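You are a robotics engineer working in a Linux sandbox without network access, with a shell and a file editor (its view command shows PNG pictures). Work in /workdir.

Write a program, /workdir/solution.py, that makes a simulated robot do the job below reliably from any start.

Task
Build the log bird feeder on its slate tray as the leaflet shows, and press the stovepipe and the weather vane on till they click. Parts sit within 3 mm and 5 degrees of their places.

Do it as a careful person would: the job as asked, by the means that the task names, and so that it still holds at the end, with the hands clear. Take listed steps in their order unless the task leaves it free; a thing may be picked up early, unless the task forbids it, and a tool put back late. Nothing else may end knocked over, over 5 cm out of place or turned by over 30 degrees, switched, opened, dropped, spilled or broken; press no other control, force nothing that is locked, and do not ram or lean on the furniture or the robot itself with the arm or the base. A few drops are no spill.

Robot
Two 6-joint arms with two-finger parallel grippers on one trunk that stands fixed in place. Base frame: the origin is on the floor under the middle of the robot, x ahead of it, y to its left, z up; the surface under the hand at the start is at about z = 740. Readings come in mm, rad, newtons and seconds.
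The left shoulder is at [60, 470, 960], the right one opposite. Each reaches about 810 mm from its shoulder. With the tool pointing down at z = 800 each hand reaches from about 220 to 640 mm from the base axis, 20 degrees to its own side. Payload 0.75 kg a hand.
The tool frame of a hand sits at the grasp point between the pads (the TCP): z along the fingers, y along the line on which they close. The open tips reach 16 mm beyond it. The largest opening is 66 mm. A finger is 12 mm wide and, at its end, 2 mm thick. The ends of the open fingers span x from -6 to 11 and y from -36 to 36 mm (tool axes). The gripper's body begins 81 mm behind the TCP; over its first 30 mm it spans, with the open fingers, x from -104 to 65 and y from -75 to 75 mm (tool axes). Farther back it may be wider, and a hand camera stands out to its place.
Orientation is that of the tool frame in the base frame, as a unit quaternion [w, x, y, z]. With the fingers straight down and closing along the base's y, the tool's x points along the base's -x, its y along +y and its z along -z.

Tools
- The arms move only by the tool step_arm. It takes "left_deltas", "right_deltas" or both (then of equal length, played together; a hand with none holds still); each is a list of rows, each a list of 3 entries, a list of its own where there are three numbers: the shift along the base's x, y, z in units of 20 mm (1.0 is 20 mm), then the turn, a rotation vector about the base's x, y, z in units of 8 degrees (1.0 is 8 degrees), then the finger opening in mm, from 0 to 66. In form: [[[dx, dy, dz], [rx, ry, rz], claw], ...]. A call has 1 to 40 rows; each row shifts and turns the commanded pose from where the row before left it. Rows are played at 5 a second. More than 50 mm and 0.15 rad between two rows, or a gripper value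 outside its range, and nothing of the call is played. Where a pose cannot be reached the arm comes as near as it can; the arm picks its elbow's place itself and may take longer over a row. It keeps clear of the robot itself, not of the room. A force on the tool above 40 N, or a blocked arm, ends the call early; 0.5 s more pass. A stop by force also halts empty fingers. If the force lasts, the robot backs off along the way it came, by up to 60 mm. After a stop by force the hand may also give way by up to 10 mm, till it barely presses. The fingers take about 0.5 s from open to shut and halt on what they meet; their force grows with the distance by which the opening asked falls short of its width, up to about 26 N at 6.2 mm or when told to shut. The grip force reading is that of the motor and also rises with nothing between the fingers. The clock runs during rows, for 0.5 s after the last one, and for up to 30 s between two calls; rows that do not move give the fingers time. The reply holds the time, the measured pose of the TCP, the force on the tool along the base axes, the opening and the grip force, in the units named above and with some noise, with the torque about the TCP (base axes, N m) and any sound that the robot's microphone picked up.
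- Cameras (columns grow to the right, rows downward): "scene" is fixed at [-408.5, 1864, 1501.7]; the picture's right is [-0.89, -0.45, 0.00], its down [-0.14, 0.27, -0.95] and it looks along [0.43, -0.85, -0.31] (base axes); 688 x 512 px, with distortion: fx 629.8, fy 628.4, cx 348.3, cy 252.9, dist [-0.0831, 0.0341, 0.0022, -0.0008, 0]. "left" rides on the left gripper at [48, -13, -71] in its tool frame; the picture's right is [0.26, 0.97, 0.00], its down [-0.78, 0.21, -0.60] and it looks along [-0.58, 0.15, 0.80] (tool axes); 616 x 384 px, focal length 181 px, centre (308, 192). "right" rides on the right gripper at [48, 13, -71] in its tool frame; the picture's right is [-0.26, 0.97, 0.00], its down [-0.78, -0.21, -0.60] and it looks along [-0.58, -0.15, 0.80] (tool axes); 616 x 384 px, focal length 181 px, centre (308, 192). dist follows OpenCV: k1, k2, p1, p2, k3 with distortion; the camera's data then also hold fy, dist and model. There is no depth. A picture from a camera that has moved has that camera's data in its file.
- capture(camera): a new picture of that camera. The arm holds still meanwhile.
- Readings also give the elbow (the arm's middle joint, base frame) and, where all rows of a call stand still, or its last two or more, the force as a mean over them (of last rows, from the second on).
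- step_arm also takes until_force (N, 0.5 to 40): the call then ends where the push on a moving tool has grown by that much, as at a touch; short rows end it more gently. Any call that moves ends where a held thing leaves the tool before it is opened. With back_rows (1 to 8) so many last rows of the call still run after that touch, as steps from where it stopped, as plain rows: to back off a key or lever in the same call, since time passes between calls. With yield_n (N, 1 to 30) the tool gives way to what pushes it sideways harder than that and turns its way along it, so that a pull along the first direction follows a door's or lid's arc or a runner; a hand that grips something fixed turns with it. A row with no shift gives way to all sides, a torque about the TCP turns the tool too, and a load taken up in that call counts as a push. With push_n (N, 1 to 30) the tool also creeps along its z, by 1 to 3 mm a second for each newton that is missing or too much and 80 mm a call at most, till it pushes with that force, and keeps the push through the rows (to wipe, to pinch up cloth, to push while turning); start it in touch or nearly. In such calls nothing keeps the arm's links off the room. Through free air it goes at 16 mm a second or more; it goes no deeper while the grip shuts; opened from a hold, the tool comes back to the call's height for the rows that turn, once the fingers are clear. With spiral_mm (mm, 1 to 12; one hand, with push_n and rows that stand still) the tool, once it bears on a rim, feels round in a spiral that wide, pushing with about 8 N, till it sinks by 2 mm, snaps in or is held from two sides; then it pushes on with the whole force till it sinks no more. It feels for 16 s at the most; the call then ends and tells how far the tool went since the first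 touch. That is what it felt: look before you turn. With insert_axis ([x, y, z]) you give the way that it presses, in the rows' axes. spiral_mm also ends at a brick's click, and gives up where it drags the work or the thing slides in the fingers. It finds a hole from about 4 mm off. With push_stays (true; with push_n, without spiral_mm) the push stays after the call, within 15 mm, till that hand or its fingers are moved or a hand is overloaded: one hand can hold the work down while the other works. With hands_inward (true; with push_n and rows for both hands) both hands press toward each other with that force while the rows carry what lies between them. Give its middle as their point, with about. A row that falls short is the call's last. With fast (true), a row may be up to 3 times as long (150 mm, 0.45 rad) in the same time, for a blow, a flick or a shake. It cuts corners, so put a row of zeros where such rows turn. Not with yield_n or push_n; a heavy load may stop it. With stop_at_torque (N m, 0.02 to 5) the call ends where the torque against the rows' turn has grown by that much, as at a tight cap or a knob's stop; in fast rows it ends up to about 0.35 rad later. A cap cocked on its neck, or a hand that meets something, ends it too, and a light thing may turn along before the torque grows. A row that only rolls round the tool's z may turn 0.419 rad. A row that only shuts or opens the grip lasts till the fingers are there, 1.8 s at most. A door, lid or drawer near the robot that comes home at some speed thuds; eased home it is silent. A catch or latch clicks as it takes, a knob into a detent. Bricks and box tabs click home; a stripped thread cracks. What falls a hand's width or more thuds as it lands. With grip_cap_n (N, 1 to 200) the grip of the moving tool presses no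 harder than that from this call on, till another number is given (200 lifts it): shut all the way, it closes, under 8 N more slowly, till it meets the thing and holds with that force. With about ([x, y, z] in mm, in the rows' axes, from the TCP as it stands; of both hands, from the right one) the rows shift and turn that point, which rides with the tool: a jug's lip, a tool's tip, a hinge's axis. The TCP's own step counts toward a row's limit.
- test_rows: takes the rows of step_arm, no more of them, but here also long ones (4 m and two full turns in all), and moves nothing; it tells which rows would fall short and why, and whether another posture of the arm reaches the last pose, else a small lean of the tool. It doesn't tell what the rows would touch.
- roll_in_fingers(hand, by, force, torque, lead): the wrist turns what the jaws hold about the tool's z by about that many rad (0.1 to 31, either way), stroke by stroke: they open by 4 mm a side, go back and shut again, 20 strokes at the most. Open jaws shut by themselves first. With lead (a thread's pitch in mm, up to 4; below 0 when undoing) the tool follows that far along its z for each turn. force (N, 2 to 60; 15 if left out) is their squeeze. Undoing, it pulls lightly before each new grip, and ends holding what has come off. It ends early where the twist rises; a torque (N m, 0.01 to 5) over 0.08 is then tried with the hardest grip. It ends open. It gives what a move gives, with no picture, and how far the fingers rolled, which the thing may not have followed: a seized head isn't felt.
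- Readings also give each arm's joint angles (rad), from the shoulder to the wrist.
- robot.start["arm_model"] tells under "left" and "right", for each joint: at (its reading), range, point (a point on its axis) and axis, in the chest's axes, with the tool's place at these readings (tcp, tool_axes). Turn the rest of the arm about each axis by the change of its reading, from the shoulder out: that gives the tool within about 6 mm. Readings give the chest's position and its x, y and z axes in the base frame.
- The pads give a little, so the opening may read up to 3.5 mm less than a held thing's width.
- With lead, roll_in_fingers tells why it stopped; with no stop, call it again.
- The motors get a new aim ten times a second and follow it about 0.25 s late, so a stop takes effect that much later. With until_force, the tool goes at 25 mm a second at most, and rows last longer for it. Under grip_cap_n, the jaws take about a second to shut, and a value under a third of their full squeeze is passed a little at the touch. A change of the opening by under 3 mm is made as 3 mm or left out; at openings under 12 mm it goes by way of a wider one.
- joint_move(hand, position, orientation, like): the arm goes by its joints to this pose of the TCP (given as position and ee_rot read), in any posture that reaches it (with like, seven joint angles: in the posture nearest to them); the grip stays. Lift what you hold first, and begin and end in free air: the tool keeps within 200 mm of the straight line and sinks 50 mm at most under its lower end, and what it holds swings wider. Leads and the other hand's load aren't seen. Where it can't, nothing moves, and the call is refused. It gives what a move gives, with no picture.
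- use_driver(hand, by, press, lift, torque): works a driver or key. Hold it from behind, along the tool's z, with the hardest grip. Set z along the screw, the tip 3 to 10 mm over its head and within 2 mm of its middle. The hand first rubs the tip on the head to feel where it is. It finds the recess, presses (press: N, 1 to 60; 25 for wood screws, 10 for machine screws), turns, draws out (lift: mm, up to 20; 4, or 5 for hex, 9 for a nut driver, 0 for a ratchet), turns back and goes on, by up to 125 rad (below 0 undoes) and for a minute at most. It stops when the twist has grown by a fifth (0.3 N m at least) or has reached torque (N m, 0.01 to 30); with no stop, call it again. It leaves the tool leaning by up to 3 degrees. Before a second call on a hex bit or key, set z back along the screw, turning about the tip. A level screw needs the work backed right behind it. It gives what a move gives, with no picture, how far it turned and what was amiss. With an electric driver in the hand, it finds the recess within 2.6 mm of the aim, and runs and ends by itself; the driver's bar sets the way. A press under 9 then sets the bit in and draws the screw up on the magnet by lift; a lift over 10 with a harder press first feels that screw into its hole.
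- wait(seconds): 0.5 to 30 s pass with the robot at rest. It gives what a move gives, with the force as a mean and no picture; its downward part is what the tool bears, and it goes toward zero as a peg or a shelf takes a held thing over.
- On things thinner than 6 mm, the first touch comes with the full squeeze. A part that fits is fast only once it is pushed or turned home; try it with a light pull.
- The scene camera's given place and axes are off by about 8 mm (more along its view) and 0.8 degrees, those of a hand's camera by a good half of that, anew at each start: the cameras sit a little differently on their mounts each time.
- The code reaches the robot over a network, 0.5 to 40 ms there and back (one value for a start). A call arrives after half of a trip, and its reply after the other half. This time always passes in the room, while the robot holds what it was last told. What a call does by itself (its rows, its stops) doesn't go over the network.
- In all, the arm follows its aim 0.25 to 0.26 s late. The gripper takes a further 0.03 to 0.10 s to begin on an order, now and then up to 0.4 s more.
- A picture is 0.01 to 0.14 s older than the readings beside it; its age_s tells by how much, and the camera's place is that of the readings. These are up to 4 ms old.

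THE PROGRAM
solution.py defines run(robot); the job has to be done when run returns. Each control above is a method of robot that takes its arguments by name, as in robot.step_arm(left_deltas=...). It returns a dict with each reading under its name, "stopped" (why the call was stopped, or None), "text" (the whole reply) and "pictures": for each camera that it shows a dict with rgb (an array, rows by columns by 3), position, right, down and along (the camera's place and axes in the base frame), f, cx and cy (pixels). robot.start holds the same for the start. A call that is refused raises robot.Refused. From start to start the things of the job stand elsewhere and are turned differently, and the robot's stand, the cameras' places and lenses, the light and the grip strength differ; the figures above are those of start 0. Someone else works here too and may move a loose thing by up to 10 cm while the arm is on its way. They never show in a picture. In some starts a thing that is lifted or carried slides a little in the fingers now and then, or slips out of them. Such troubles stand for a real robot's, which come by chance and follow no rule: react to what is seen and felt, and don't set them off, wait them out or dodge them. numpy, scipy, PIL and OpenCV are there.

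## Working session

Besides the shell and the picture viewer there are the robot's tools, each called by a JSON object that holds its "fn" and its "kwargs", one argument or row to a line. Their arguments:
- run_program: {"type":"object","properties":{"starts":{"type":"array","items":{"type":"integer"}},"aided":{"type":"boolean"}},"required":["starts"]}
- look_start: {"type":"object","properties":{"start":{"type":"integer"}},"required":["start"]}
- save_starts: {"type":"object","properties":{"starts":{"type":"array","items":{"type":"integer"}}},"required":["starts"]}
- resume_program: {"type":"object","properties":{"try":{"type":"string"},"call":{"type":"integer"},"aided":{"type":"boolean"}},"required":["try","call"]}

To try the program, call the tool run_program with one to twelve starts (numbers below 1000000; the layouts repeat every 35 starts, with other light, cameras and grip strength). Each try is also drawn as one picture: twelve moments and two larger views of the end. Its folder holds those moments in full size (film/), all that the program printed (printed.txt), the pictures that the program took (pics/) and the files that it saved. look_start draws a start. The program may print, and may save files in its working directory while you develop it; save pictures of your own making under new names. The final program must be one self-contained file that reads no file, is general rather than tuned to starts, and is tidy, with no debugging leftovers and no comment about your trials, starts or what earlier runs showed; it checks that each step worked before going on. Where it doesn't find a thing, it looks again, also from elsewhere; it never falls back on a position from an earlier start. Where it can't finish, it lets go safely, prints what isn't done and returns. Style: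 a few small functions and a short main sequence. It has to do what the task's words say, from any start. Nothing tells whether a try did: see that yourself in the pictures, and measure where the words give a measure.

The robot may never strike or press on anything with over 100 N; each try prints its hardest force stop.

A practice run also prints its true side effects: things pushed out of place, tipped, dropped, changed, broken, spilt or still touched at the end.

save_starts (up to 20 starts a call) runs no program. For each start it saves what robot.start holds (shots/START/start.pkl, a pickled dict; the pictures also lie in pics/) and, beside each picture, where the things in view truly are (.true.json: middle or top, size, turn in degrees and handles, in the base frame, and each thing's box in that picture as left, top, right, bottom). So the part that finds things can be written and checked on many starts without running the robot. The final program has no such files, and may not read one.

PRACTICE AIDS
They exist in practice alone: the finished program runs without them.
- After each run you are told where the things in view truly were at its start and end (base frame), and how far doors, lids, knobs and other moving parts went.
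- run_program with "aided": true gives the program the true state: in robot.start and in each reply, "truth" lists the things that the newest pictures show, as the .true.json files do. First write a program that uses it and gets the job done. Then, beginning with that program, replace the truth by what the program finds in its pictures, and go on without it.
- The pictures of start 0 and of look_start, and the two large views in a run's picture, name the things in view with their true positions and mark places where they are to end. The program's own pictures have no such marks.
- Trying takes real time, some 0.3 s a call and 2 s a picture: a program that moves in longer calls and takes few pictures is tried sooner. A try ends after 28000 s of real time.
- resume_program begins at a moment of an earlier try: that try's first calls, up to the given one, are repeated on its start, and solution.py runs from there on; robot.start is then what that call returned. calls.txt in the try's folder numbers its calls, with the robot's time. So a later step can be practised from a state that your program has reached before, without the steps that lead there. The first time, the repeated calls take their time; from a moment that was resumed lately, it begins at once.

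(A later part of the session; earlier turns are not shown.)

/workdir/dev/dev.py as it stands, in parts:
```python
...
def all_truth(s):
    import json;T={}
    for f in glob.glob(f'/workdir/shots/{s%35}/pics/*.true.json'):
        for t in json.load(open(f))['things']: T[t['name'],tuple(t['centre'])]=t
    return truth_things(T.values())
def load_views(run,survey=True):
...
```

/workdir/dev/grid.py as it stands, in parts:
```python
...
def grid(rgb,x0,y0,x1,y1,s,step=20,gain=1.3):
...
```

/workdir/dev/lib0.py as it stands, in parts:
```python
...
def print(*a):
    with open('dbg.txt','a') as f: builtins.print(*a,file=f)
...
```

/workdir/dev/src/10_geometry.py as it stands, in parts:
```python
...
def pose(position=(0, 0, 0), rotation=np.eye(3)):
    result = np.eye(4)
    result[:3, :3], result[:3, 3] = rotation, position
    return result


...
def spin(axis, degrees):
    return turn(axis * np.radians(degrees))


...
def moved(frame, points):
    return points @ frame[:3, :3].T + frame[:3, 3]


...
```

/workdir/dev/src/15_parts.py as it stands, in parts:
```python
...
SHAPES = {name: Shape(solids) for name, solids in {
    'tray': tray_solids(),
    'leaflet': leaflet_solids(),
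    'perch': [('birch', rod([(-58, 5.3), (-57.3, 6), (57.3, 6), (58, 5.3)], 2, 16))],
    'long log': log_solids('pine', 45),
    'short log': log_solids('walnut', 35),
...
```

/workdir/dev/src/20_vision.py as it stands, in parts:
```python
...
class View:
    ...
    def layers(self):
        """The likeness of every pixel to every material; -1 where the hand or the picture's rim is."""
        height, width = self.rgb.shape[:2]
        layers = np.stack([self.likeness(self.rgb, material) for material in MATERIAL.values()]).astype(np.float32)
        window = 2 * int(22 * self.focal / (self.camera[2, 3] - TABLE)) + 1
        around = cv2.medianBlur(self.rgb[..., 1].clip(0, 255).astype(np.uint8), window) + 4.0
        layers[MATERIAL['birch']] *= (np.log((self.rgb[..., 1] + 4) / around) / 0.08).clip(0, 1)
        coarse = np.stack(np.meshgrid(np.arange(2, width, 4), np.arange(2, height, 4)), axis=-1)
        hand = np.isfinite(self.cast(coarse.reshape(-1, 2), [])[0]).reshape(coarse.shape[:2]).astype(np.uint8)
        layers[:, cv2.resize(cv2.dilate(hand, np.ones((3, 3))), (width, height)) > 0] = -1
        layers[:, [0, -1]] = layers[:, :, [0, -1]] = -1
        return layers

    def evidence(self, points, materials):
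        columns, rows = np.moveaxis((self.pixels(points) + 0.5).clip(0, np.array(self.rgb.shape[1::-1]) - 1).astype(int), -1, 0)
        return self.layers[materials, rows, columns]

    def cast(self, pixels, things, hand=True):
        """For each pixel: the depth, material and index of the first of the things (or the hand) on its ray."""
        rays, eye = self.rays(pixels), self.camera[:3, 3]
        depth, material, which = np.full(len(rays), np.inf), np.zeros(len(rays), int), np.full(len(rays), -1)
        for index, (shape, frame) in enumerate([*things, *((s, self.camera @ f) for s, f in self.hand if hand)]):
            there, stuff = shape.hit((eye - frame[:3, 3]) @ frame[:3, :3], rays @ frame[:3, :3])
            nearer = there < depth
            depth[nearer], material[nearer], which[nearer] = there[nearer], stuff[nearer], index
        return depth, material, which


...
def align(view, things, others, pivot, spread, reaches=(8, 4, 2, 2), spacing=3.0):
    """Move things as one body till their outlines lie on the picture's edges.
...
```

```bash
cd /workdir; cat > dev/src/25_search.py <<'EOF'
# ---------------------------------------------------------------- searching

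class Thing:
    """A shape somewhere in the room."""

    def __init__(self, name, frame):
        self.name, self.shape, self.frame = name, SHAPES[name], frame

    def __iter__(self):
        return iter((self.shape, self.frame))

    @property
    def heart(self):
        return moved(self.frame, self.shape.middles[0])

    def holds(self, points, margin):
        local = moved(inv(self.frame), points)
        return np.all((local > self.shape.low - margin) & (local < self.shape.high + margin), axis=-1)


def resting(name, way=0):
    """The pose of a part that lies on the table in one of its ways, with its first solid over the origin."""
    shape, rotation = SHAPES[name], RESTS[name][way]
    x, y, _ = rotation @ shape.middles[0]
    return pose((-x, -y, TABLE - (shape.corners @ rotation[2]).min()), rotation)


def from_above(thing, xs, ys):
    """The heights and materials of a thing over a grid."""
    eye = np.array([xs.mean() + 0.01, ys.mean() + 0.02, 20000])
    rays = np.stack(np.meshgrid(xs, ys, [TABLE], indexing='ij'), axis=-1).reshape(-1, 3) - eye
    depth, material = thing.shape.hit(moved(inv(thing.frame), eye), rays @ thing.frame[:3, :3])
    return (eye[2] + (TABLE - eye[2]) * depth.clip(0, 1)).reshape(len(xs), -1), material.reshape(len(xs), -1)


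@cache
def pattern(name, way):
    """Points with their materials and weights: on a resting part as seen from above, and on a ring around it."""
    thing = Thing(name, resting(name, way))
    xs, ys = (np.arange(c.min() - 14, c.max() + 14) for c in moved(thing.frame, thing.shape.corners).T[:2])
    height, material = from_above(thing, xs, ys)
    covered = material != MATERIAL['table']
    away, nearest = distance_transform_edt(~covered, return_indices=True)
    height, material = height[tuple(nearest)], material[tuple(nearest)]
    main = np.isin(material, np.flatnonzero(np.bincount(material[covered]) > 0.035 * covered.sum()))
    groups = []
    for mask, count in ((distance_transform_edt(covered) > 2.5, 60), ((away > 7) & (away < 11), 40)):
        i, j = np.random.default_rng(0).permutation(np.argwhere(mask & main))[:count].T
        weights = np.bincount(material[i, j])[material[i, j]] ** -0.5
        groups.append((np.column_stack([xs[i], ys[j], height[i, j]]), material[i, j], weights / weights.sum()))
    return groups


def guesses(view, name, way, others, centre, reach):
    """Likely places of a part in a picture near a centre, as (score, thing), each also turned end for end."""
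    model = Thing(name, resting(name, way))
    span, eye = np.arange(-reach, reach + 1, 7 if name in ('tray', 'roof') else 3.5), view.camera[:3, 3]
    seeds = np.stack(np.meshgrid(centre[0] + span, centre[1] + span, model.heart[2:]), axis=-1).reshape(-1, 3)
    seeds = seeds[(seeds[:, 0] > 190) & (view.evidence(seeds, model.shape.materials[0]) > 0.4)]
    seeds = seeds[view.cast(view.pixels(seeds), others)[0] > (seeds - eye) @ view.camera[:3, 2] - 5]
    yaws, scores = np.arange(0, 180 if name in REVERSIBLE else 360, 10), []
    (core, stuff, weights), (ring, rim, shares) = pattern(name, way)
    for yaw in yaws:
        inside, around = (seeds[:, None] * (1, 1, 0) + points @ spin(Z, yaw).T for points in (core, ring))
        inside, alike, bare = view.evidence(inside, stuff), view.evidence(around, rim), view.evidence(around, MATERIAL['table'])
        scores.append(inside.clip(0) @ weights / np.maximum((inside >= 0) @ weights, 0.8)
                      - (alike + 0.3 * (1 - bare)) * (alike >= 0) @ shares / np.maximum((alike >= 0) @ shares, 0.3))
    scores, result = np.array(scores), []

    def best_of(table):
        turned, seed = np.unravel_index(table.argmax(), table.shape)
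        result.append((table.max(), Thing(name, pose(seeds[seed] * (1, 1, 0), spin(Z, yaws[turned])) @ model.frame)))
        return yaws[turned], result[-1][1].holds(seeds, 8)
    while scores.size and scores.max() > 0.3 and len(result) < 12:
        yaw, covered = best_of(scores)
        if name not in REVERSIBLE:
            best_of(scores * covered * (abs((yaws - yaw) % 360 - 180) < 35)[:, None])
        scores[:, covered] = 0
    return result


def agreement(view, thing, others):
    """How well the pixels that a thing should cover suit it, and which share of it is in sight."""
    corners = view.pixels(moved(thing.frame, thing.shape.corners)).clip(-300, 900)
    pixels = corners.min(axis=0) + np.ptp(corners, axis=0) * np.random.default_rng(0).random((900, 2))
    pixels = pixels[view.cast(pixels, [thing], hand=False)[1] != MATERIAL['table']]
    shown = pixels[view.inside(pixels)]
    _, material, which = view.cast(shown, [thing, *others])
    suits = view.layers[(material, *(shown + 0.5).astype(int).T[::-1])]
    suits, material = suits[(which == 0) & (suits >= 0)], material[(which == 0) & (suits >= 0)]
    if len(suits) < 5:
        return 0.0, 0.0
    means = np.bincount(material, suits)[material] / np.bincount(material)[material]
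    return np.exp(np.log(0.05 + 0.95 * means).mean()), len(suits) / len(pixels)


def find(views, name, others, count=1, centre=None, reach=330):
    """The best fits of a part in pictures, as (quality, thing)."""
    leads = [(score, thing, view) for view in views for way in range(len(RESTS[name]))
             for score, thing in guesses(view, name, way, others, view.camera[:3, 3] if centre is None else centre, reach)]
    fits = []
    for _, thing, view in sorted(leads, key=lambda lead: -lead[0]):
        if len(fits) < 4 * count + 14 and sum(norm(thing.heart - other.heart) < 30 for _, other in fits) < (3 if count > 1 else 6):
            motion, found = align(view, [thing], others, pose(thing.heart), (5, 5, 2, 0.5, 0.5, 8), (8, 4, 2, 2))
            thing.frame = motion @ thing.frame
            witnesses = [view] + sorted(views, key=lambda other: norm(other.camera[:3, 3] - thing.heart))[:4] * (len(views) > 1)
            suits, shares = np.transpose([agreement(other, thing, others) for other in witnesses])
            fits.append((found * np.average(suits, weights=shares ** 2 + 1e-6) * (0.7 + 0.3 * shares[0]), thing))
    result = []
    for quality, thing in sorted(fits, key=lambda fit: -fit[0]):
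        if quality > MINQ and len(result) < count and not any(other.holds(thing.heart, 6) for _, other in result):
            result.append((quality, thing))
    return result
MINQ = 0.35
EOF
cat >> dev/src/15_parts.py <<'EOF'

REVERSIBLE = 'perch', 'long log', 'short log', 'red gable', 'green gable'
RESTS = {name: [np.eye(3)] for name in SHAPES}
RESTS.update({'pipe': [spin(Y, 83)], 'vane': [spin(X, 90) @ spin(Z, roll) for roll in (-16, 0, 16, 164, 180, 196)]})
KIT = {'leaflet': 1, 'roof': 1, 'red gable': 1, 'green gable': 1, 'long log': 6, 'short log': 6, 'perch': 2, 'pipe': 1, 'vane': 1}
EOF
cat > dev/t_find.py <<'EOF'
import sys; sys.path.insert(0,'/workdir/dev')
from dev import *
import dev; dev.MINQ=0.15
for run in sys.argv[1:]:
    V,tray=load_views(run);known=[Thing('tray',tray)];s=int(run.split('start')[1]);T=all_truth(s);t0=time.time();out=[]
    for name,n in KIT.items():
        R=find(V,name,known,n+1 if n>1 else 1);known+=[t for q,t in R[:n]]
        for k,(q,t) in enumerate(R):
            d=min([norm(G[:2,3]-t.frame[:2,3]) for nn,G in T if nn==name]+[99])
            out.append((name[:5]+':' if k==0 else '| ' if k==n else '')+f"{q*100:.0f}"+(f"<{d:.0f}>" if d<20 else f"@{t.heart[0]:.0f},{t.heart[1]:.0f}"))
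    print(run,round(time.time()-t0),' '.join(out))
    pickle.dump([(t.name,t.frame) for t in known],open(f'/workdir/dev/layout{s%35}.pkl','wb'))
EOF
export OMP_NUM_THREADS=1; (python dev/t_find.py 016_start0 016_start15 017_start2 017_start3 017_start7 & python dev/t_find.py 017_start10 017_start13 017_start16 017_start21 017_start30; wait)
```

```text
017_start10 26 leafl:52@707,-117 roof:71@320,-264 red g:78<5> green:76<5> long :97<4> 96<3> 95<5> 94<4> 66<10> 61@622,-146 | 61@525,-231 short:97<5> 96<3> 96<2> 96<2> 94<1> 90<4> | 80@393,367 perch:90<2> 76<4> | 60@816,254 pipe:90@396,-395 vane:85@527,-380
017_start13 26 leafl:52@715,51 roof:83@314,-66 red g:77<4> green:81<1> long :98<2> 96<2> 95<2> 94<2> 94<1> 91<2> | 71@475,-41 short:98@251,298 98<1> 97<2> 97<2> 97<1> 97<2> | 54@252,572 perch:86<5> 80<2> | 77@693,45 pipe:78@468,-320 vane:87@478,-221
017_start16 27 leafl:56@695,-103 roof:85@363,-325 red g:74<5> green:81<4> long :98<4> 97<2> 96<4> 95<2> 93<3> 91<4> | 75@517,-313 short:98<4> 98<4> 98<2> 95<3> 95<5> 92<2> | 55@429,277 perch:86<4> 80@674,-111 | 77@674,144 pipe:91@282,-91 vane:80@631,-274
017_start21 29 leafl:52@766,-51 roof:82@347,-182 red g:82<2> green:78<2> long :96<2> 95<2> 94<2> 93<1> 85<2> 76@527,-211 | 76<11> short:98<1> 97<1> 96<3> 96<2> 96<2> 95<1> | 86@563,428 perch:88<1> 74@744,-99 | 61<3> pipe:94@456,-324 vane:77@687,-162
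017_start30 27 leafl:70@685,-160 roof:88@320,-285 red g:78<9> green:70<8> long :98<2> 95<2> 94<4> 94<4> 94<3> 88<5> | 81@451,-247 short:99<5> 97<5> 97<2> 97<4> 96<3> 96<5> | 45@428,380 perch:84<5> 82<4> | 72@663,-181 pipe:89@625,-323 vane:75@597,-143
016_start0 29 leafl:53@714,-110 roof:70@365,-313 red g:72<3> green:74<2> long :93<2> 91<2> 90<3> 85<2> 84<3> 78@591,-195 | 75<2> short:98<3> 97<3> 97<3> 96<2> 96<2> 93<1> | 69@387,358 perch:73@678,-554 72@693,-128 | 58<3> pipe:58@551,-366 vane:61@549,-487
016_start15 23 leafl:48@717,-183 roof:92@334,-393 red g:76<9> green:79<9> long :94<3> 89<5> 89<5> 88<4> 84@622,-263 78<3> | 73<18> short:98<4> 96<5> 96<5> 94<7> 91<7> 87<2> | 78@253,202 perch:77@700,-197 75<3> | 71@682,34 pipe:63@603,-544 vane:66@513,-541
017_start2 27 leafl:64@686,-38 roof:81@334,-157 red g:82<4> green:81<4> long :96<6> 95<6> 95<6> 94<6> 91<6> 91<6> | 83@455,-144 short:98<6> 97<8> 97<6> 97<6> 97<5> 96<7> | 68@440,367 perch:81<3> 79<4> | 77@664,-85 pipe:96@529,-304 vane:88@597,-194
017_start3 27 leafl:52@696,-168 roof:76@332,-294 red g:71<7> green:75<5> long :95<6> 95<6> 95<4> 95<4> 94<5> 93<3> | 85@608,-252 short:98<2> 93<6> 93<4> 93<6> 91<3> 90<8> | 48@448,226 perch:78<4> 77@676,-200 | 72@818,306 pipe:80@562,-394 vane:72@468,-499
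017_start7 29 leafl:63@697,-114 roof:86@353,-268 red g:75<5> green:76<7> long :94<3> 93<5> 93<4> 92<3> 90<4> 89<3> | 67@509,-224 short:97<7> 95<6> 94<6> 94<4> 91<6> 53@512,225 | 44@314,-43 perch:77<5> 75@681,-118 | 67@674,-580 pipe:78@622,-299 vane:79@606,-386
```

```bash
cd /workdir; python - <<'EOF'
p='/workdir/dev/src/25_search.py';s=open(p).read()
i=s.index('def find(views')
s=s[:i]+'''def bareness(view, thing, others):
    """How much of the table is seen along the worse of a thing's two long sides, unless known things hide it."""
    shares = []
    for y in (thing.shape.low[1] - 12, thing.shape.high[1] + 12):
        points = moved(thing.frame, np.linspace((thing.shape.low[0], y, 0), (thing.shape.high[0], y, 0), 12))
        bare = view.evidence(points, MATERIAL['table'])
        shares.append(np.mean(np.where((bare < 0) | (view.cast(view.pixels(points), others)[2] >= 0), 1, bare)))
    return min(shares)


def find(views, name, others, count=1, centre=None, reach=300):
    """The best fits of a part in pictures, as (quality, thing)."""
    leads = [(score, thing, view) for view in views for way in range(len(RESTS[name]))
             for score, thing in guesses(view, name, way, others, view.camera[:3, 3] if centre is None else centre, reach)]
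    fits = []
    for _, thing, view in sorted(leads, key=lambda lead: -lead[0]):
        tries = sum(norm(thing.heart - other.heart) < 30 for _, other in fits)
        if len(fits) > 4 * count + 14 or tries > (2 if count > 1 else 5) or any(other.holds(thing.heart, 6) for other in others):
            continue
        motion, found = align(view, [thing], others, pose(thing.heart), (5, 5, 2, 0.5, 0.5, 8), (8, 4, 2, 2))
        thing.frame = motion @ thing.frame
        witnesses = [view] + sorted(views, key=lambda other: norm(other.camera[:3, 3] - thing.heart))[:4] * (len(views) > 1)
        suits, shares = np.transpose([agreement(other, thing, others) for other in witnesses])
        if name == 'perch':
            found *= min(1, 0.25 + 1.25 * bareness(view, thing, others))
        fits.append((found * np.average(suits, weights=shares ** 2 + 1e-6) * (0.7 + 0.3 * shares[0]), thing))
    result = []
    for quality, thing in sorted(fits, key=lambda fit: -fit[0]):
        if quality > MINQ and not any(other.holds(thing.heart, 6) for other in [*others, *(taken for _, taken in result)]):
            result.append((quality, thing))
    return result[:count]
MINQ = 0.35
'''
s=s.replace("""    yaws, scores = np.arange(0, 180""","""    if len(seeds) < 3:
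        return []
    yaws, scores = np.arange(0, 180""").replace("while scores.size and scores.max()","while scores.max()")
s=s.replace("""        inside, around = (seeds[:, None] * (1, 1, 0) + points @ spin(Z, yaw).T for points in (core, ring))
        inside, alike, bare = view.evidence(inside, stuff), view.evidence(around, rim), view.evidence(around, MATERIAL['table'])
""","""        inside, around = (view.cells(seeds[:, None] * (1, 1, 0) + points @ spin(Z, yaw).T) for points in (core, ring))
        inside, alike, bare = view.layers[stuff, inside], view.layers[rim, around], view.layers[MATERIAL['table'], around]
""")
s=s.replace("view.evidence(seeds, model.shape.materials[0])","view.layers[model.shape.materials[0], view.cells(seeds)]")
s=s.replace("view.evidence(points, MATERIAL['table'])","view.layers[MATERIAL['table'], view.cells(points)]")
s=s.replace("suits = view.layers[(material, *(shown + 0.5).astype(int).T[::-1])]","suits = view.layers[material, (shown + 0.5).astype(int) @ (1, view.rgb.shape[1])]")
open(p,'w').write(s)
p='/workdir/dev/src/20_vision.py';s=open(p).read()
i=s.index('    def evidence');j=s.index('    def cast')
s=s[:i]+'''    def cells(self, points):
        """Where points are seen, as indices into the layers."""
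        height, width = self.rgb.shape[:2]
        x, y, z = (self.camera[:3, :3].T @ (points - self.camera[:3, 3]).reshape(-1, 3).T).astype(np.float32)
        scale = np.float32(self.focal) / np.maximum(z, 1)
        columns, rows = (x * scale + float(self.centre[0] + 0.5)).clip(0, width - 1), (y * scale + float(self.centre[1] + 0.5)).clip(0, height - 1)
        return (rows.astype(int) * width + columns.astype(int)).reshape(points.shape[:-1])

'''+s[j:]
s=s.replace("        return layers\n","        return layers.reshape(len(layers), -1)\n")
open(p,'w').write(s)
EOF
export OMP_NUM_THREADS=1; (python dev/t_find.py 016_start0 016_start15 017_start2 017_start3 017_start7 & python dev/t_find.py 017_start10 017_start13 017_start16 017_start21 017_start30; wait); python -m cProfile -s tottime dev/t_find.py 017_start10 | head -22 | cut -c1-130
```

```text
017_start10 13 leafl:50@707,-117 roof:82@316,-260 red g:79<5> green:76<5> long :97<4> 96<3> 95<5> 94<4> 77<9> 54<17> | 45@290,-655 short:98<4> 96<2> 96<3> 96<4> 95<2> 90<4> | 37@666,650 perch:90<2> 79<5> | 61@627,-555 pipe:88@396,-395 vane:85@527,-380
017_start13 12 leafl:54@715,51 roof:83@314,-66 red g:78<4> green:81<2> long :98<2> 96<2> 95<2> 94<2> 94<1> 91<2> | 47@710,-506 short:98@251,298 98<1> 97<2> 97<1> 97<1> 97<3> | 37@318,-502 perch:85<5> 80<2> | 72@817,509 pipe:74@468,-320 vane:87@478,-221
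017_start16 12 leafl:55@694,-103 roof:84@363,-325 red g:75<5> green:73<5> long :98<4> 97<4> 97<4> 96<2> 95<2> 93<3> | 49@197,-605 short:98<4> 98<4> 98<2> 95<3> 95<5> 92<2> | 42@193,111 perch:85<4> 70@820,318 | 60@635,-580 pipe:95@282,-91 vane:78@631,-274
017_start21 14 leafl:51@765,-51 roof:82@347,-182 red g:83<2> green:78<2> long :96<2> 95<2> 94<1> 94<2> 93<1> 85<1> | 40@351,-601 short:98<1> 97<3> 97<1> 96<3> 96<2> 95<1> | 39@616,702 perch:88<1> 59<1> | 54@867,413 pipe:90@455,-323 vane:75@688,-161
017_start30 13 leafl:70@685,-160 roof:66@321,-286 red g:78<8> green:71<9> long :97<2> 95<2> 94<4> 93<3> 93<6> 92<4> | 48@586,39 short:99<5> 97<5> 97<2> 97<4> 96<3> 96<5> | 50@532,648 perch:85<7> 82<4> | 70@370,-31 pipe:86@625,-324 vane:82@597,-141
016_start0 14 leafl:43@714,-118 roof:70@365,-313 red g:71<3> green:75<2> long :93<2> 91<2> 90<3> 87<3> 87<2> 84<3> | 58@236,-567 short:97<3> 97<3> 97<3> 96<2> 96<2> 89<3> | 66@237,-429 perch:70@678,-551 68<3> | 61@867,360 pipe:61@240,-278 vane:61@549,-488
016_start15 12 leafl:48@716,-183 roof:92@334,-393 red g:76<9> green:80<9> long :89<4> 89<5> 89<5> 78<3> 71<6> 69<5> | 39@614,66 short:98<4> 96<5> 95<5> 94<7> 91<7> 87<3> | 42@386,522 perch:73<3> 45@814,209 | 43@697,-577 pipe:45@597,-543 vane:67@513,-541
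017_start2 12 leafl:65@686,-38 roof:81@334,-157 red g:79<4> green:75<3> long :96<6> 95<6> 95<5> 94<6> 91<6> 91<6> | 47@703,-598 short:98<6> 97<8> 97<5> 97<6> 97<6> 96<7> | 37@660,704 perch:78<6> 77<4> | 69@631,-493 pipe:93@528,-303 vane:87@597,-194
017_start3 13 leafl:52@696,-168 roof:76@332,-294 red g:70<7> green:75<8> long :95<6> 95<4> 95<6> 94<4> 94<5> 93<3> | 65@188,-602 short:98<2> 93<4> 93<6> 92<6> 91<3> 90<8> | 41@651,595 perch:78<4> 71@818,308 | 68@356,-73 pipe:79@562,-394 vane:72@468,-499
017_start7 14 leafl:64@697,-114 roof:85@353,-268 red g:74<5> green:76<7> long :94<3> 93<5> 92<4> 92<3> 90<4> 89<3> | 42@630,179 short:97<7> 95<6> 94<6> 94<4> 91<5> 48@314,-26 | 44@678,650 perch:71<4> 60@674,-574 | 59@869,352 pipe:67@617,-304 vane:78@606,-386
017_start10 14 leafl:50@707,-117 roof:82@316,-260 red g:79<5> green:76<5> long :97<4> 96<3> 95<5> 94<4> 77<9> 54<17> | 45@290,-655
         4128678 function calls (4111830 primitive calls) in 14.174 seconds

   Ordered by: internal time

   ncalls  tottime  percall  cumtime  percall filename:lineno(function)
    14904    2.435    0.000    4.653    0.000 25_search.py:66(<genexpr>)
    10158    1.778    0.000    2.164    0.000 20_vision.py:50(cells)
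   174761    1.729    0.000    1.729    0.000 {method 'reduce' of 'numpy.ufunc' objects}
      168    1.433    0.009    8.553    0.051 25_search.py:54(guesses)
    26675    1.090    0.000    2.886    0.000 10_geometry.py:83(hit)
     1848    0.929    0.001    1.636    0.001 20_vision.py:29(likeness)
    10034    0.525    0.000    0.525    0.000 {method 'reduceat' of 'numpy.ufunc' objects}
    92784    0.326    0.000    0.326    0.000 {method 'astype' of 'numpy.ndarray' objects}
      210    0.261    0.001    3.118    0.015 20_vision.py:120(align)
    88905    0.237    0.000    0.237    0.000 10_geometry.py:30(moved)
    29060    0.213    0.000    0.213    0.000 _methods.py:98(_clip)
     3174    0.198    0.000    3.115    0.001 20_vision.py:58(cast)
     2054    0.145    0.000    0.146    0.000 shape_base.py:380(stack)
    21463    0.127    0.000    0.127    0.000 {Rodrigues}
    27526    0.117    0.000    0.259    0.000 _linalg.py:557(inv)
      840    0.111    0.000    0.489    0.001 20_vision.py:104(edge_strengths)
```

```bash
cd /workdir; ls; ls dev dev/src; wc -l dev/src/*.py; cat dev/src/00_head.py dev/src/10_geometry.py dev/src/15_parts.py
```

```text
dev
pics
runs
shots
solution.py
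start0
dev:
__pycache__
body.py
cal2.py
cal3.py
cal_parts.py
cal_tray.py
calib.py
col.py
dev.py
err1.pkl
err1.py
err2.py
fin1.py
fin2.py
fin3.py
fin_med.pkl
fing.py
fric.py
grid.py
layout0.pkl
layout10.pkl
layout13.pkl
layout15.pkl
layout16.pkl
layout2.pkl
layout21.pkl
layout3.pkl
layout30.pkl
layout7.pkl
lib0.py
maps.py
show.py
src
t_find.py
tvr.py

dev/src:
00_head.py
10_geometry.py
15_parts.py
20_vision.py
25_search.py
30_arm.py
40_setup.py
   31 dev/src/00_head.py
  127 dev/src/10_geometry.py
   76 dev/src/15_parts.py
  149 dev/src/20_vision.py
  130 dev/src/25_search.py
  174 dev/src/30_arm.py
   73 dev/src/40_setup.py
  760 total
from functools import cache, cached_property

import cv2
import numpy as np
from numpy.linalg import inv, norm
from scipy.ndimage import distance_transform_edt
from scipy.optimize import least_squares
from scipy.spatial import ConvexHull
from scipy.spatial.transform import Rotation

TABLE = 740.0

# Ranges of log(red / green), log(blue / green) and log(green), each relative to the table's colour.
COLOURS = {
    'table': [(-0.08, 0.06), (-0.08, 0.10), (-1.6, 0.8)],
    'pine': [(0.15, 0.55), (-0.70, -0.18), (-1.6, 0.5)],
    'walnut': [(0.15, 0.50), (-0.30, 0.02), (-2.0, 0.0)],
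    'grain': [(0.03, 0.25), (-0.50, -0.10), (-1.8, 0.0)],
    'birch': [(-0.08, 0.06), (-0.12, 0.10), (-0.8, 1.0)],
    'slate': [(-0.22, -0.06), (0.10, 0.28), (-1.8, 0.0)],
    'red': [(0.45, 1.30), (-0.20, 0.18), (-2.2, -0.1)],
    'green': [(-0.80, -0.22), (-0.25, 0.15), (-2.2, 0.1)],
    'brass': [(-0.05, 0.45), (-1.30, -0.15), (-1.8, 0.9)],
    'copper': [(0.28, 1.00), (-1.20, -0.25), (-1.8, 0.6)],
    'black': [(-0.25, 0.05), (-0.02, 0.32), (-3.5, -0.6)],
    'ink': [(-0.40, 0.60), (-0.60, 0.25), (-3.0, -0.4)],
    'hole': [(-0.20, 0.80), (-0.90, 0.25), (-4.0, -0.45)],
    'finger': [(-0.25, 0.15), (-0.10, 0.35), (-3.5, -0.4)],
}
MATERIAL = {name: index for index, name in enumerate(COLOURS)}
PALETTE = np.array(list(COLOURS.values()), np.float32)
# ---------------------------------------------------------------- poses

X, Y, Z = np.eye(3)
DOWNWARD = np.diag([-1.0, 1.0, -1.0])


def pose(position=(0, 0, 0), rotation=np.eye(3)):
    result = np.eye(4)
    result[:3, :3], result[:3, 3] = rotation, position
    return result


def turn(vector):
    """The rotation matrix of a rotation vector."""
    return cv2.Rodrigues(np.array(vector, float))[0]


def spin(axis, degrees):
    return turn(axis * np.radians(degrees))


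def turn_vector(rotation):
    return Rotation.from_matrix(rotation).as_rotvec()


def shifted(frame, offset):
    return pose(offset) @ frame


def moved(frame, points):
    return points @ frame[:3, :3].T + frame[:3, 3]


def unit(vectors):
    return vectors / (norm(vectors, axis=-1, keepdims=True) + 1e-12)


def between(start, end, step):
    """Poses on the straight way from start to end, about step millimetres apart; a radian counts as 150."""
    shift, twist = end[:3, 3] - start[:3, 3], turn_vector(end[:3, :3] @ start[:3, :3].T)
    shares = np.linspace(0, 1, int(max(norm(shift), 150 * norm(twist)) / step) + 2)[1:]
    return np.array([pose(start[:3, 3] + share * shift, turn(share * twist) @ start[:3, :3]) for share in shares])


def misfit(frame, place):
    """How a frame lies off its place, along and about the place's axes, in millimetres and degrees."""
    relative = inv(place) @ frame
    return np.concatenate([relative[:3, 3], np.degrees(turn_vector(relative[:3, :3]))])


def heading(frame):
    """The direction of a frame's x axis on the table, in degrees."""
    return np.degrees(np.arctan2(frame[1, 0], frame[0, 0]))


# ---------------------------------------------------------------- shapes

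class Shape:
    """A rigid thing made of convex solids, each given as (material, corner points)."""

    def __init__(self, solids):
        self.materials = np.array([MATERIAL[name] for name, _ in solids])
        self.corners = np.vstack([points for _, points in solids])
        self.middles = np.array([np.mean(points, axis=0) for _, points in solids])
        planes, ends, sides, owners, first = [], [], [], [], 0
        for index, (_, points) in enumerate(solids):
            hull = ConvexHull(points)
            planes.append(np.unique(hull.equations.round(5) + 0.0, axis=0))
            normals = hull.equations[:, :3]
            for face, corner in np.argwhere(hull.neighbors > np.arange(len(normals))[:, None]):
                pair = normals[[face, hull.neighbors[face, corner]]]
                if pair[0] @ pair[1] < 0.9999:
                    ends.append(first + np.delete(hull.simplices[face], corner))
                    sides.append(pair)
                    owners.append(index)
            first += len(points)
        self.ends, self.sides, self.owners = np.array(ends), np.array(sides), np.array(owners)
        self.planes = np.vstack(planes).astype(np.float32)
        self.starts = np.cumsum([0] + [len(group) for group in planes[:-1]])
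        self.low, self.high = self.corners.min(axis=0), self.corners.max(axis=0)
        self.outlines = [np.array(points, float) for _, points in solids]

    def hit(self, eye, rays):
        """How far along each ray from the eye the shape is met, and the material there."""
        depth, material = np.full(len(rays), np.inf), np.zeros(len(rays), int)
        with np.errstate(all='ignore'):
            slabs = (np.array([self.low, self.high]) - eye)[:, None] / rays
            near = slabs.min(axis=0).max(axis=1) <= slabs.max(axis=0).min(axis=1)
            if near.any():
                slope = rays[near].astype(np.float32) @ self.planes[:, :3].T
                reach = -(self.planes @ np.append(eye, 1).astype(np.float32)) / slope
                enter = np.maximum.reduceat(np.where(slope < 0, reach, -np.inf), self.starts, axis=1)
                leave = np.minimum.reduceat(np.where(slope >= 0, reach, np.inf), self.starts, axis=1)
                enter[(enter > leave) | (enter < 0)] = np.inf
                depth[near], material[near] = enter.min(axis=1), self.materials[enter.argmin(axis=1)]
        return depth, material * np.isfinite(depth)


def box(x, y, z):
    return np.array([(a, b, c) for a in x for b in y for c in z], float)


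def both(half):
    return -half, half


def lathe(profile, x=0.0, y=0.0, sides=16):
    """The points of a solid of revolution about an upright axis, from (z, radius) pairs."""
    angles = np.arange(sides) * 2 * np.pi / sides
    return np.array([(x + r * np.cos(a), y + r * np.sin(a), z) for z, r in profile for a in angles])


def rod(profile, squareness, sides=24):
    """The points of a rod along x with a rounded square section, from (x, half width) pairs."""
    angles = np.arange(sides) * 2 * np.pi / sides
    ring = np.column_stack([np.cos(angles), np.sin(angles)])
    ring /= norm(ring, squareness, axis=1, keepdims=True)
    return np.array([(x, *(half * point)) for x, half in profile for point in ring])


def plate(outline, thickness):
    """The points of a flat plate in the x-z plane."""
    return np.array([(x, y, z) for x, z in outline for y in both(thickness / 2)], float)


def disc(x, z, radius):
    return 'hole', lathe([(z - 0.05, radius), (z + 0.05, radius)], x)
# ---------------------------------------------------------------- the parts, as measured

def log_solids(wood, hole):
    """A notched log along x with a hole on either side of its middle."""
    core = rod([(-hole - 14, 11.8), (hole + 14, 11.8)], 2.7)
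    core[:, 2] = np.where(abs(core[:, 2]) > 5.5, np.sign(core[:, 2]) * 6, core[:, 2])
    solids = [(wood, core), (wood, rod([(14 - hole, 11.8), (hole - 14, 11.8)], 2.7))]
    for end in (1, -1):
        solids.append((wood, rod([(end * (hole + x), r) for x, r in [(14, 11.8), (21, 11.8), (22, 10.8)]], 2.7)))
        solids.append(('grain', rod([(end * (hole + x), 10.5) for x in (22, 22.05)], 2.7)))
        solids.append(disc(end * hole, 6, 3.4))
    return solids


def gable_solids(paint, pin):
    face = [(-30, 8), (30, 8), (30, 38.5), (7, 53), (-7, 53), (-30, 38.5)]
    spike = lathe([(53, pin), (85.5, pin), (87, pin - 1)])
    return log_solids('pine', 45) + [(paint, plate(face, 11.8)), ('brass', spike)]


def roof_solids():
    """The origin is on top of the ridge beam, and x runs from the small hole to the large one."""
    slope = [(12, -20.6), (73, -61.7), (69.5, -66), (12, -26.6)]
    solids = [('pine', box(both(66), both(12), (-22, 0))), disc(-35, 0, 4.3), disc(35, 0, 6.25)]
    return solids + [('green', np.array([(x, side * y, z) for x in both(66) for y, z in slope])) for side in (1, -1)]


def vane_solids():
    """The origin is at the mouth of the socket, and x points to the fish's head."""
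    body = [(19.3, 37.2), (11.6, 43), (-0.3, 44.7), (-12.8, 37.2), (-0.8, 29.6), (12.1, 31.4)]
    tail = [(-12.3, 37.2), (-20.6, 43.4), (-20.6, 29.6)]
    solids = lathe([(0, 8), (17.7, 8)]), lathe([(17.7, 1.9), (30.6, 1.9)], sides=8), plate(body, 1.6), plate(tail, 1.6)
    return [('copper', points) for points in solids]


def pipe_solids():
    profiles = [(0, 9), (30.5, 9)], [(30.5, 6), (33.4, 6)], [(33.4, 13), (34, 13), (42.5, 0.5)]
    return [('black', lathe(profile)) for profile in profiles]


def tray_solids():
    """The origin is on top of the slate, and x points away from the red rail."""
    solids = [('slate', box(both(72), both(105), (-11.5, 0))), ('black', box(both(30), both(60), (-14, -11.5))),
              ('red', box((-72, -64), both(80), (0, 8))), ('pine', box((66, 72), both(80), (0, 8)))]
    cradle = [box((48, 64), (82, 104), (0, 16)), box((59, 64), (82, 104), (16, 24.5)),
              box((48, 59), (82, 86), (16, 24.5)), box((48, 59), (100, 104), (16, 24.5))]
    for x, y in [(1, 1), (1, -1), (-1, 1), (-1, -1)]:
        solids.append(('brass', lathe([(0, 2.5), (91.5, 2.5), (93.3, 1)], 35 * x, 45 * y)))
        solids += [('pine', block * (x, y, 1)) for block in cradle]
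    return solids


def leaflet_solids():
    """The leaning card, known by its picture of the feeder from above; the origin is on its bottom edge."""
    printed = [('green', 0.6, (7, 36), (15, 77)), ('green', 0.6, (-36, -7), (15, 77)), ('pine', 0.6, (-7, 7), (15, 77)),
               ('ink', 0.3, both(51), (11, 81)), ('table', 0.0, (-91, 329), (0, 297))]
    return [(colour, box((-raised, 1), across, up) @ spin(Y, 30).T) for colour, raised, across, up in printed]


SHAPES = {name: Shape(solids) for name, solids in {
    'tray': tray_solids(),
    'leaflet': leaflet_solids(),
    'perch': [('birch', rod([(-58, 5.3), (-57.3, 6), (57.3, 6), (58, 5.3)], 2, 16))],
    'long log': log_solids('pine', 45),
    'short log': log_solids('walnut', 35),
    'red gable': gable_solids('red', 3),
    'green gable': gable_solids('green', 5),
    'roof': roof_solids(),
    'vane': vane_solids(),
    'pipe': pipe_solids(),
}.items()}

REVERSIBLE = 'perch', 'long log', 'short log', 'red gable', 'green gable'
RESTS = {name: [np.eye(3)] for name in SHAPES}
RESTS.update({'pipe': [spin(Y, 83)], 'vane': [spin(X, 90) @ spin(Z, roll) for roll in (-16, 0, 16, 164, 180, 196)]})
KIT = {'leaflet': 1, 'roof': 1, 'red gable': 1, 'green gable': 1, 'long log': 6, 'short log': 6, 'perch': 2, 'pipe': 1, 'vane': 1}
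```

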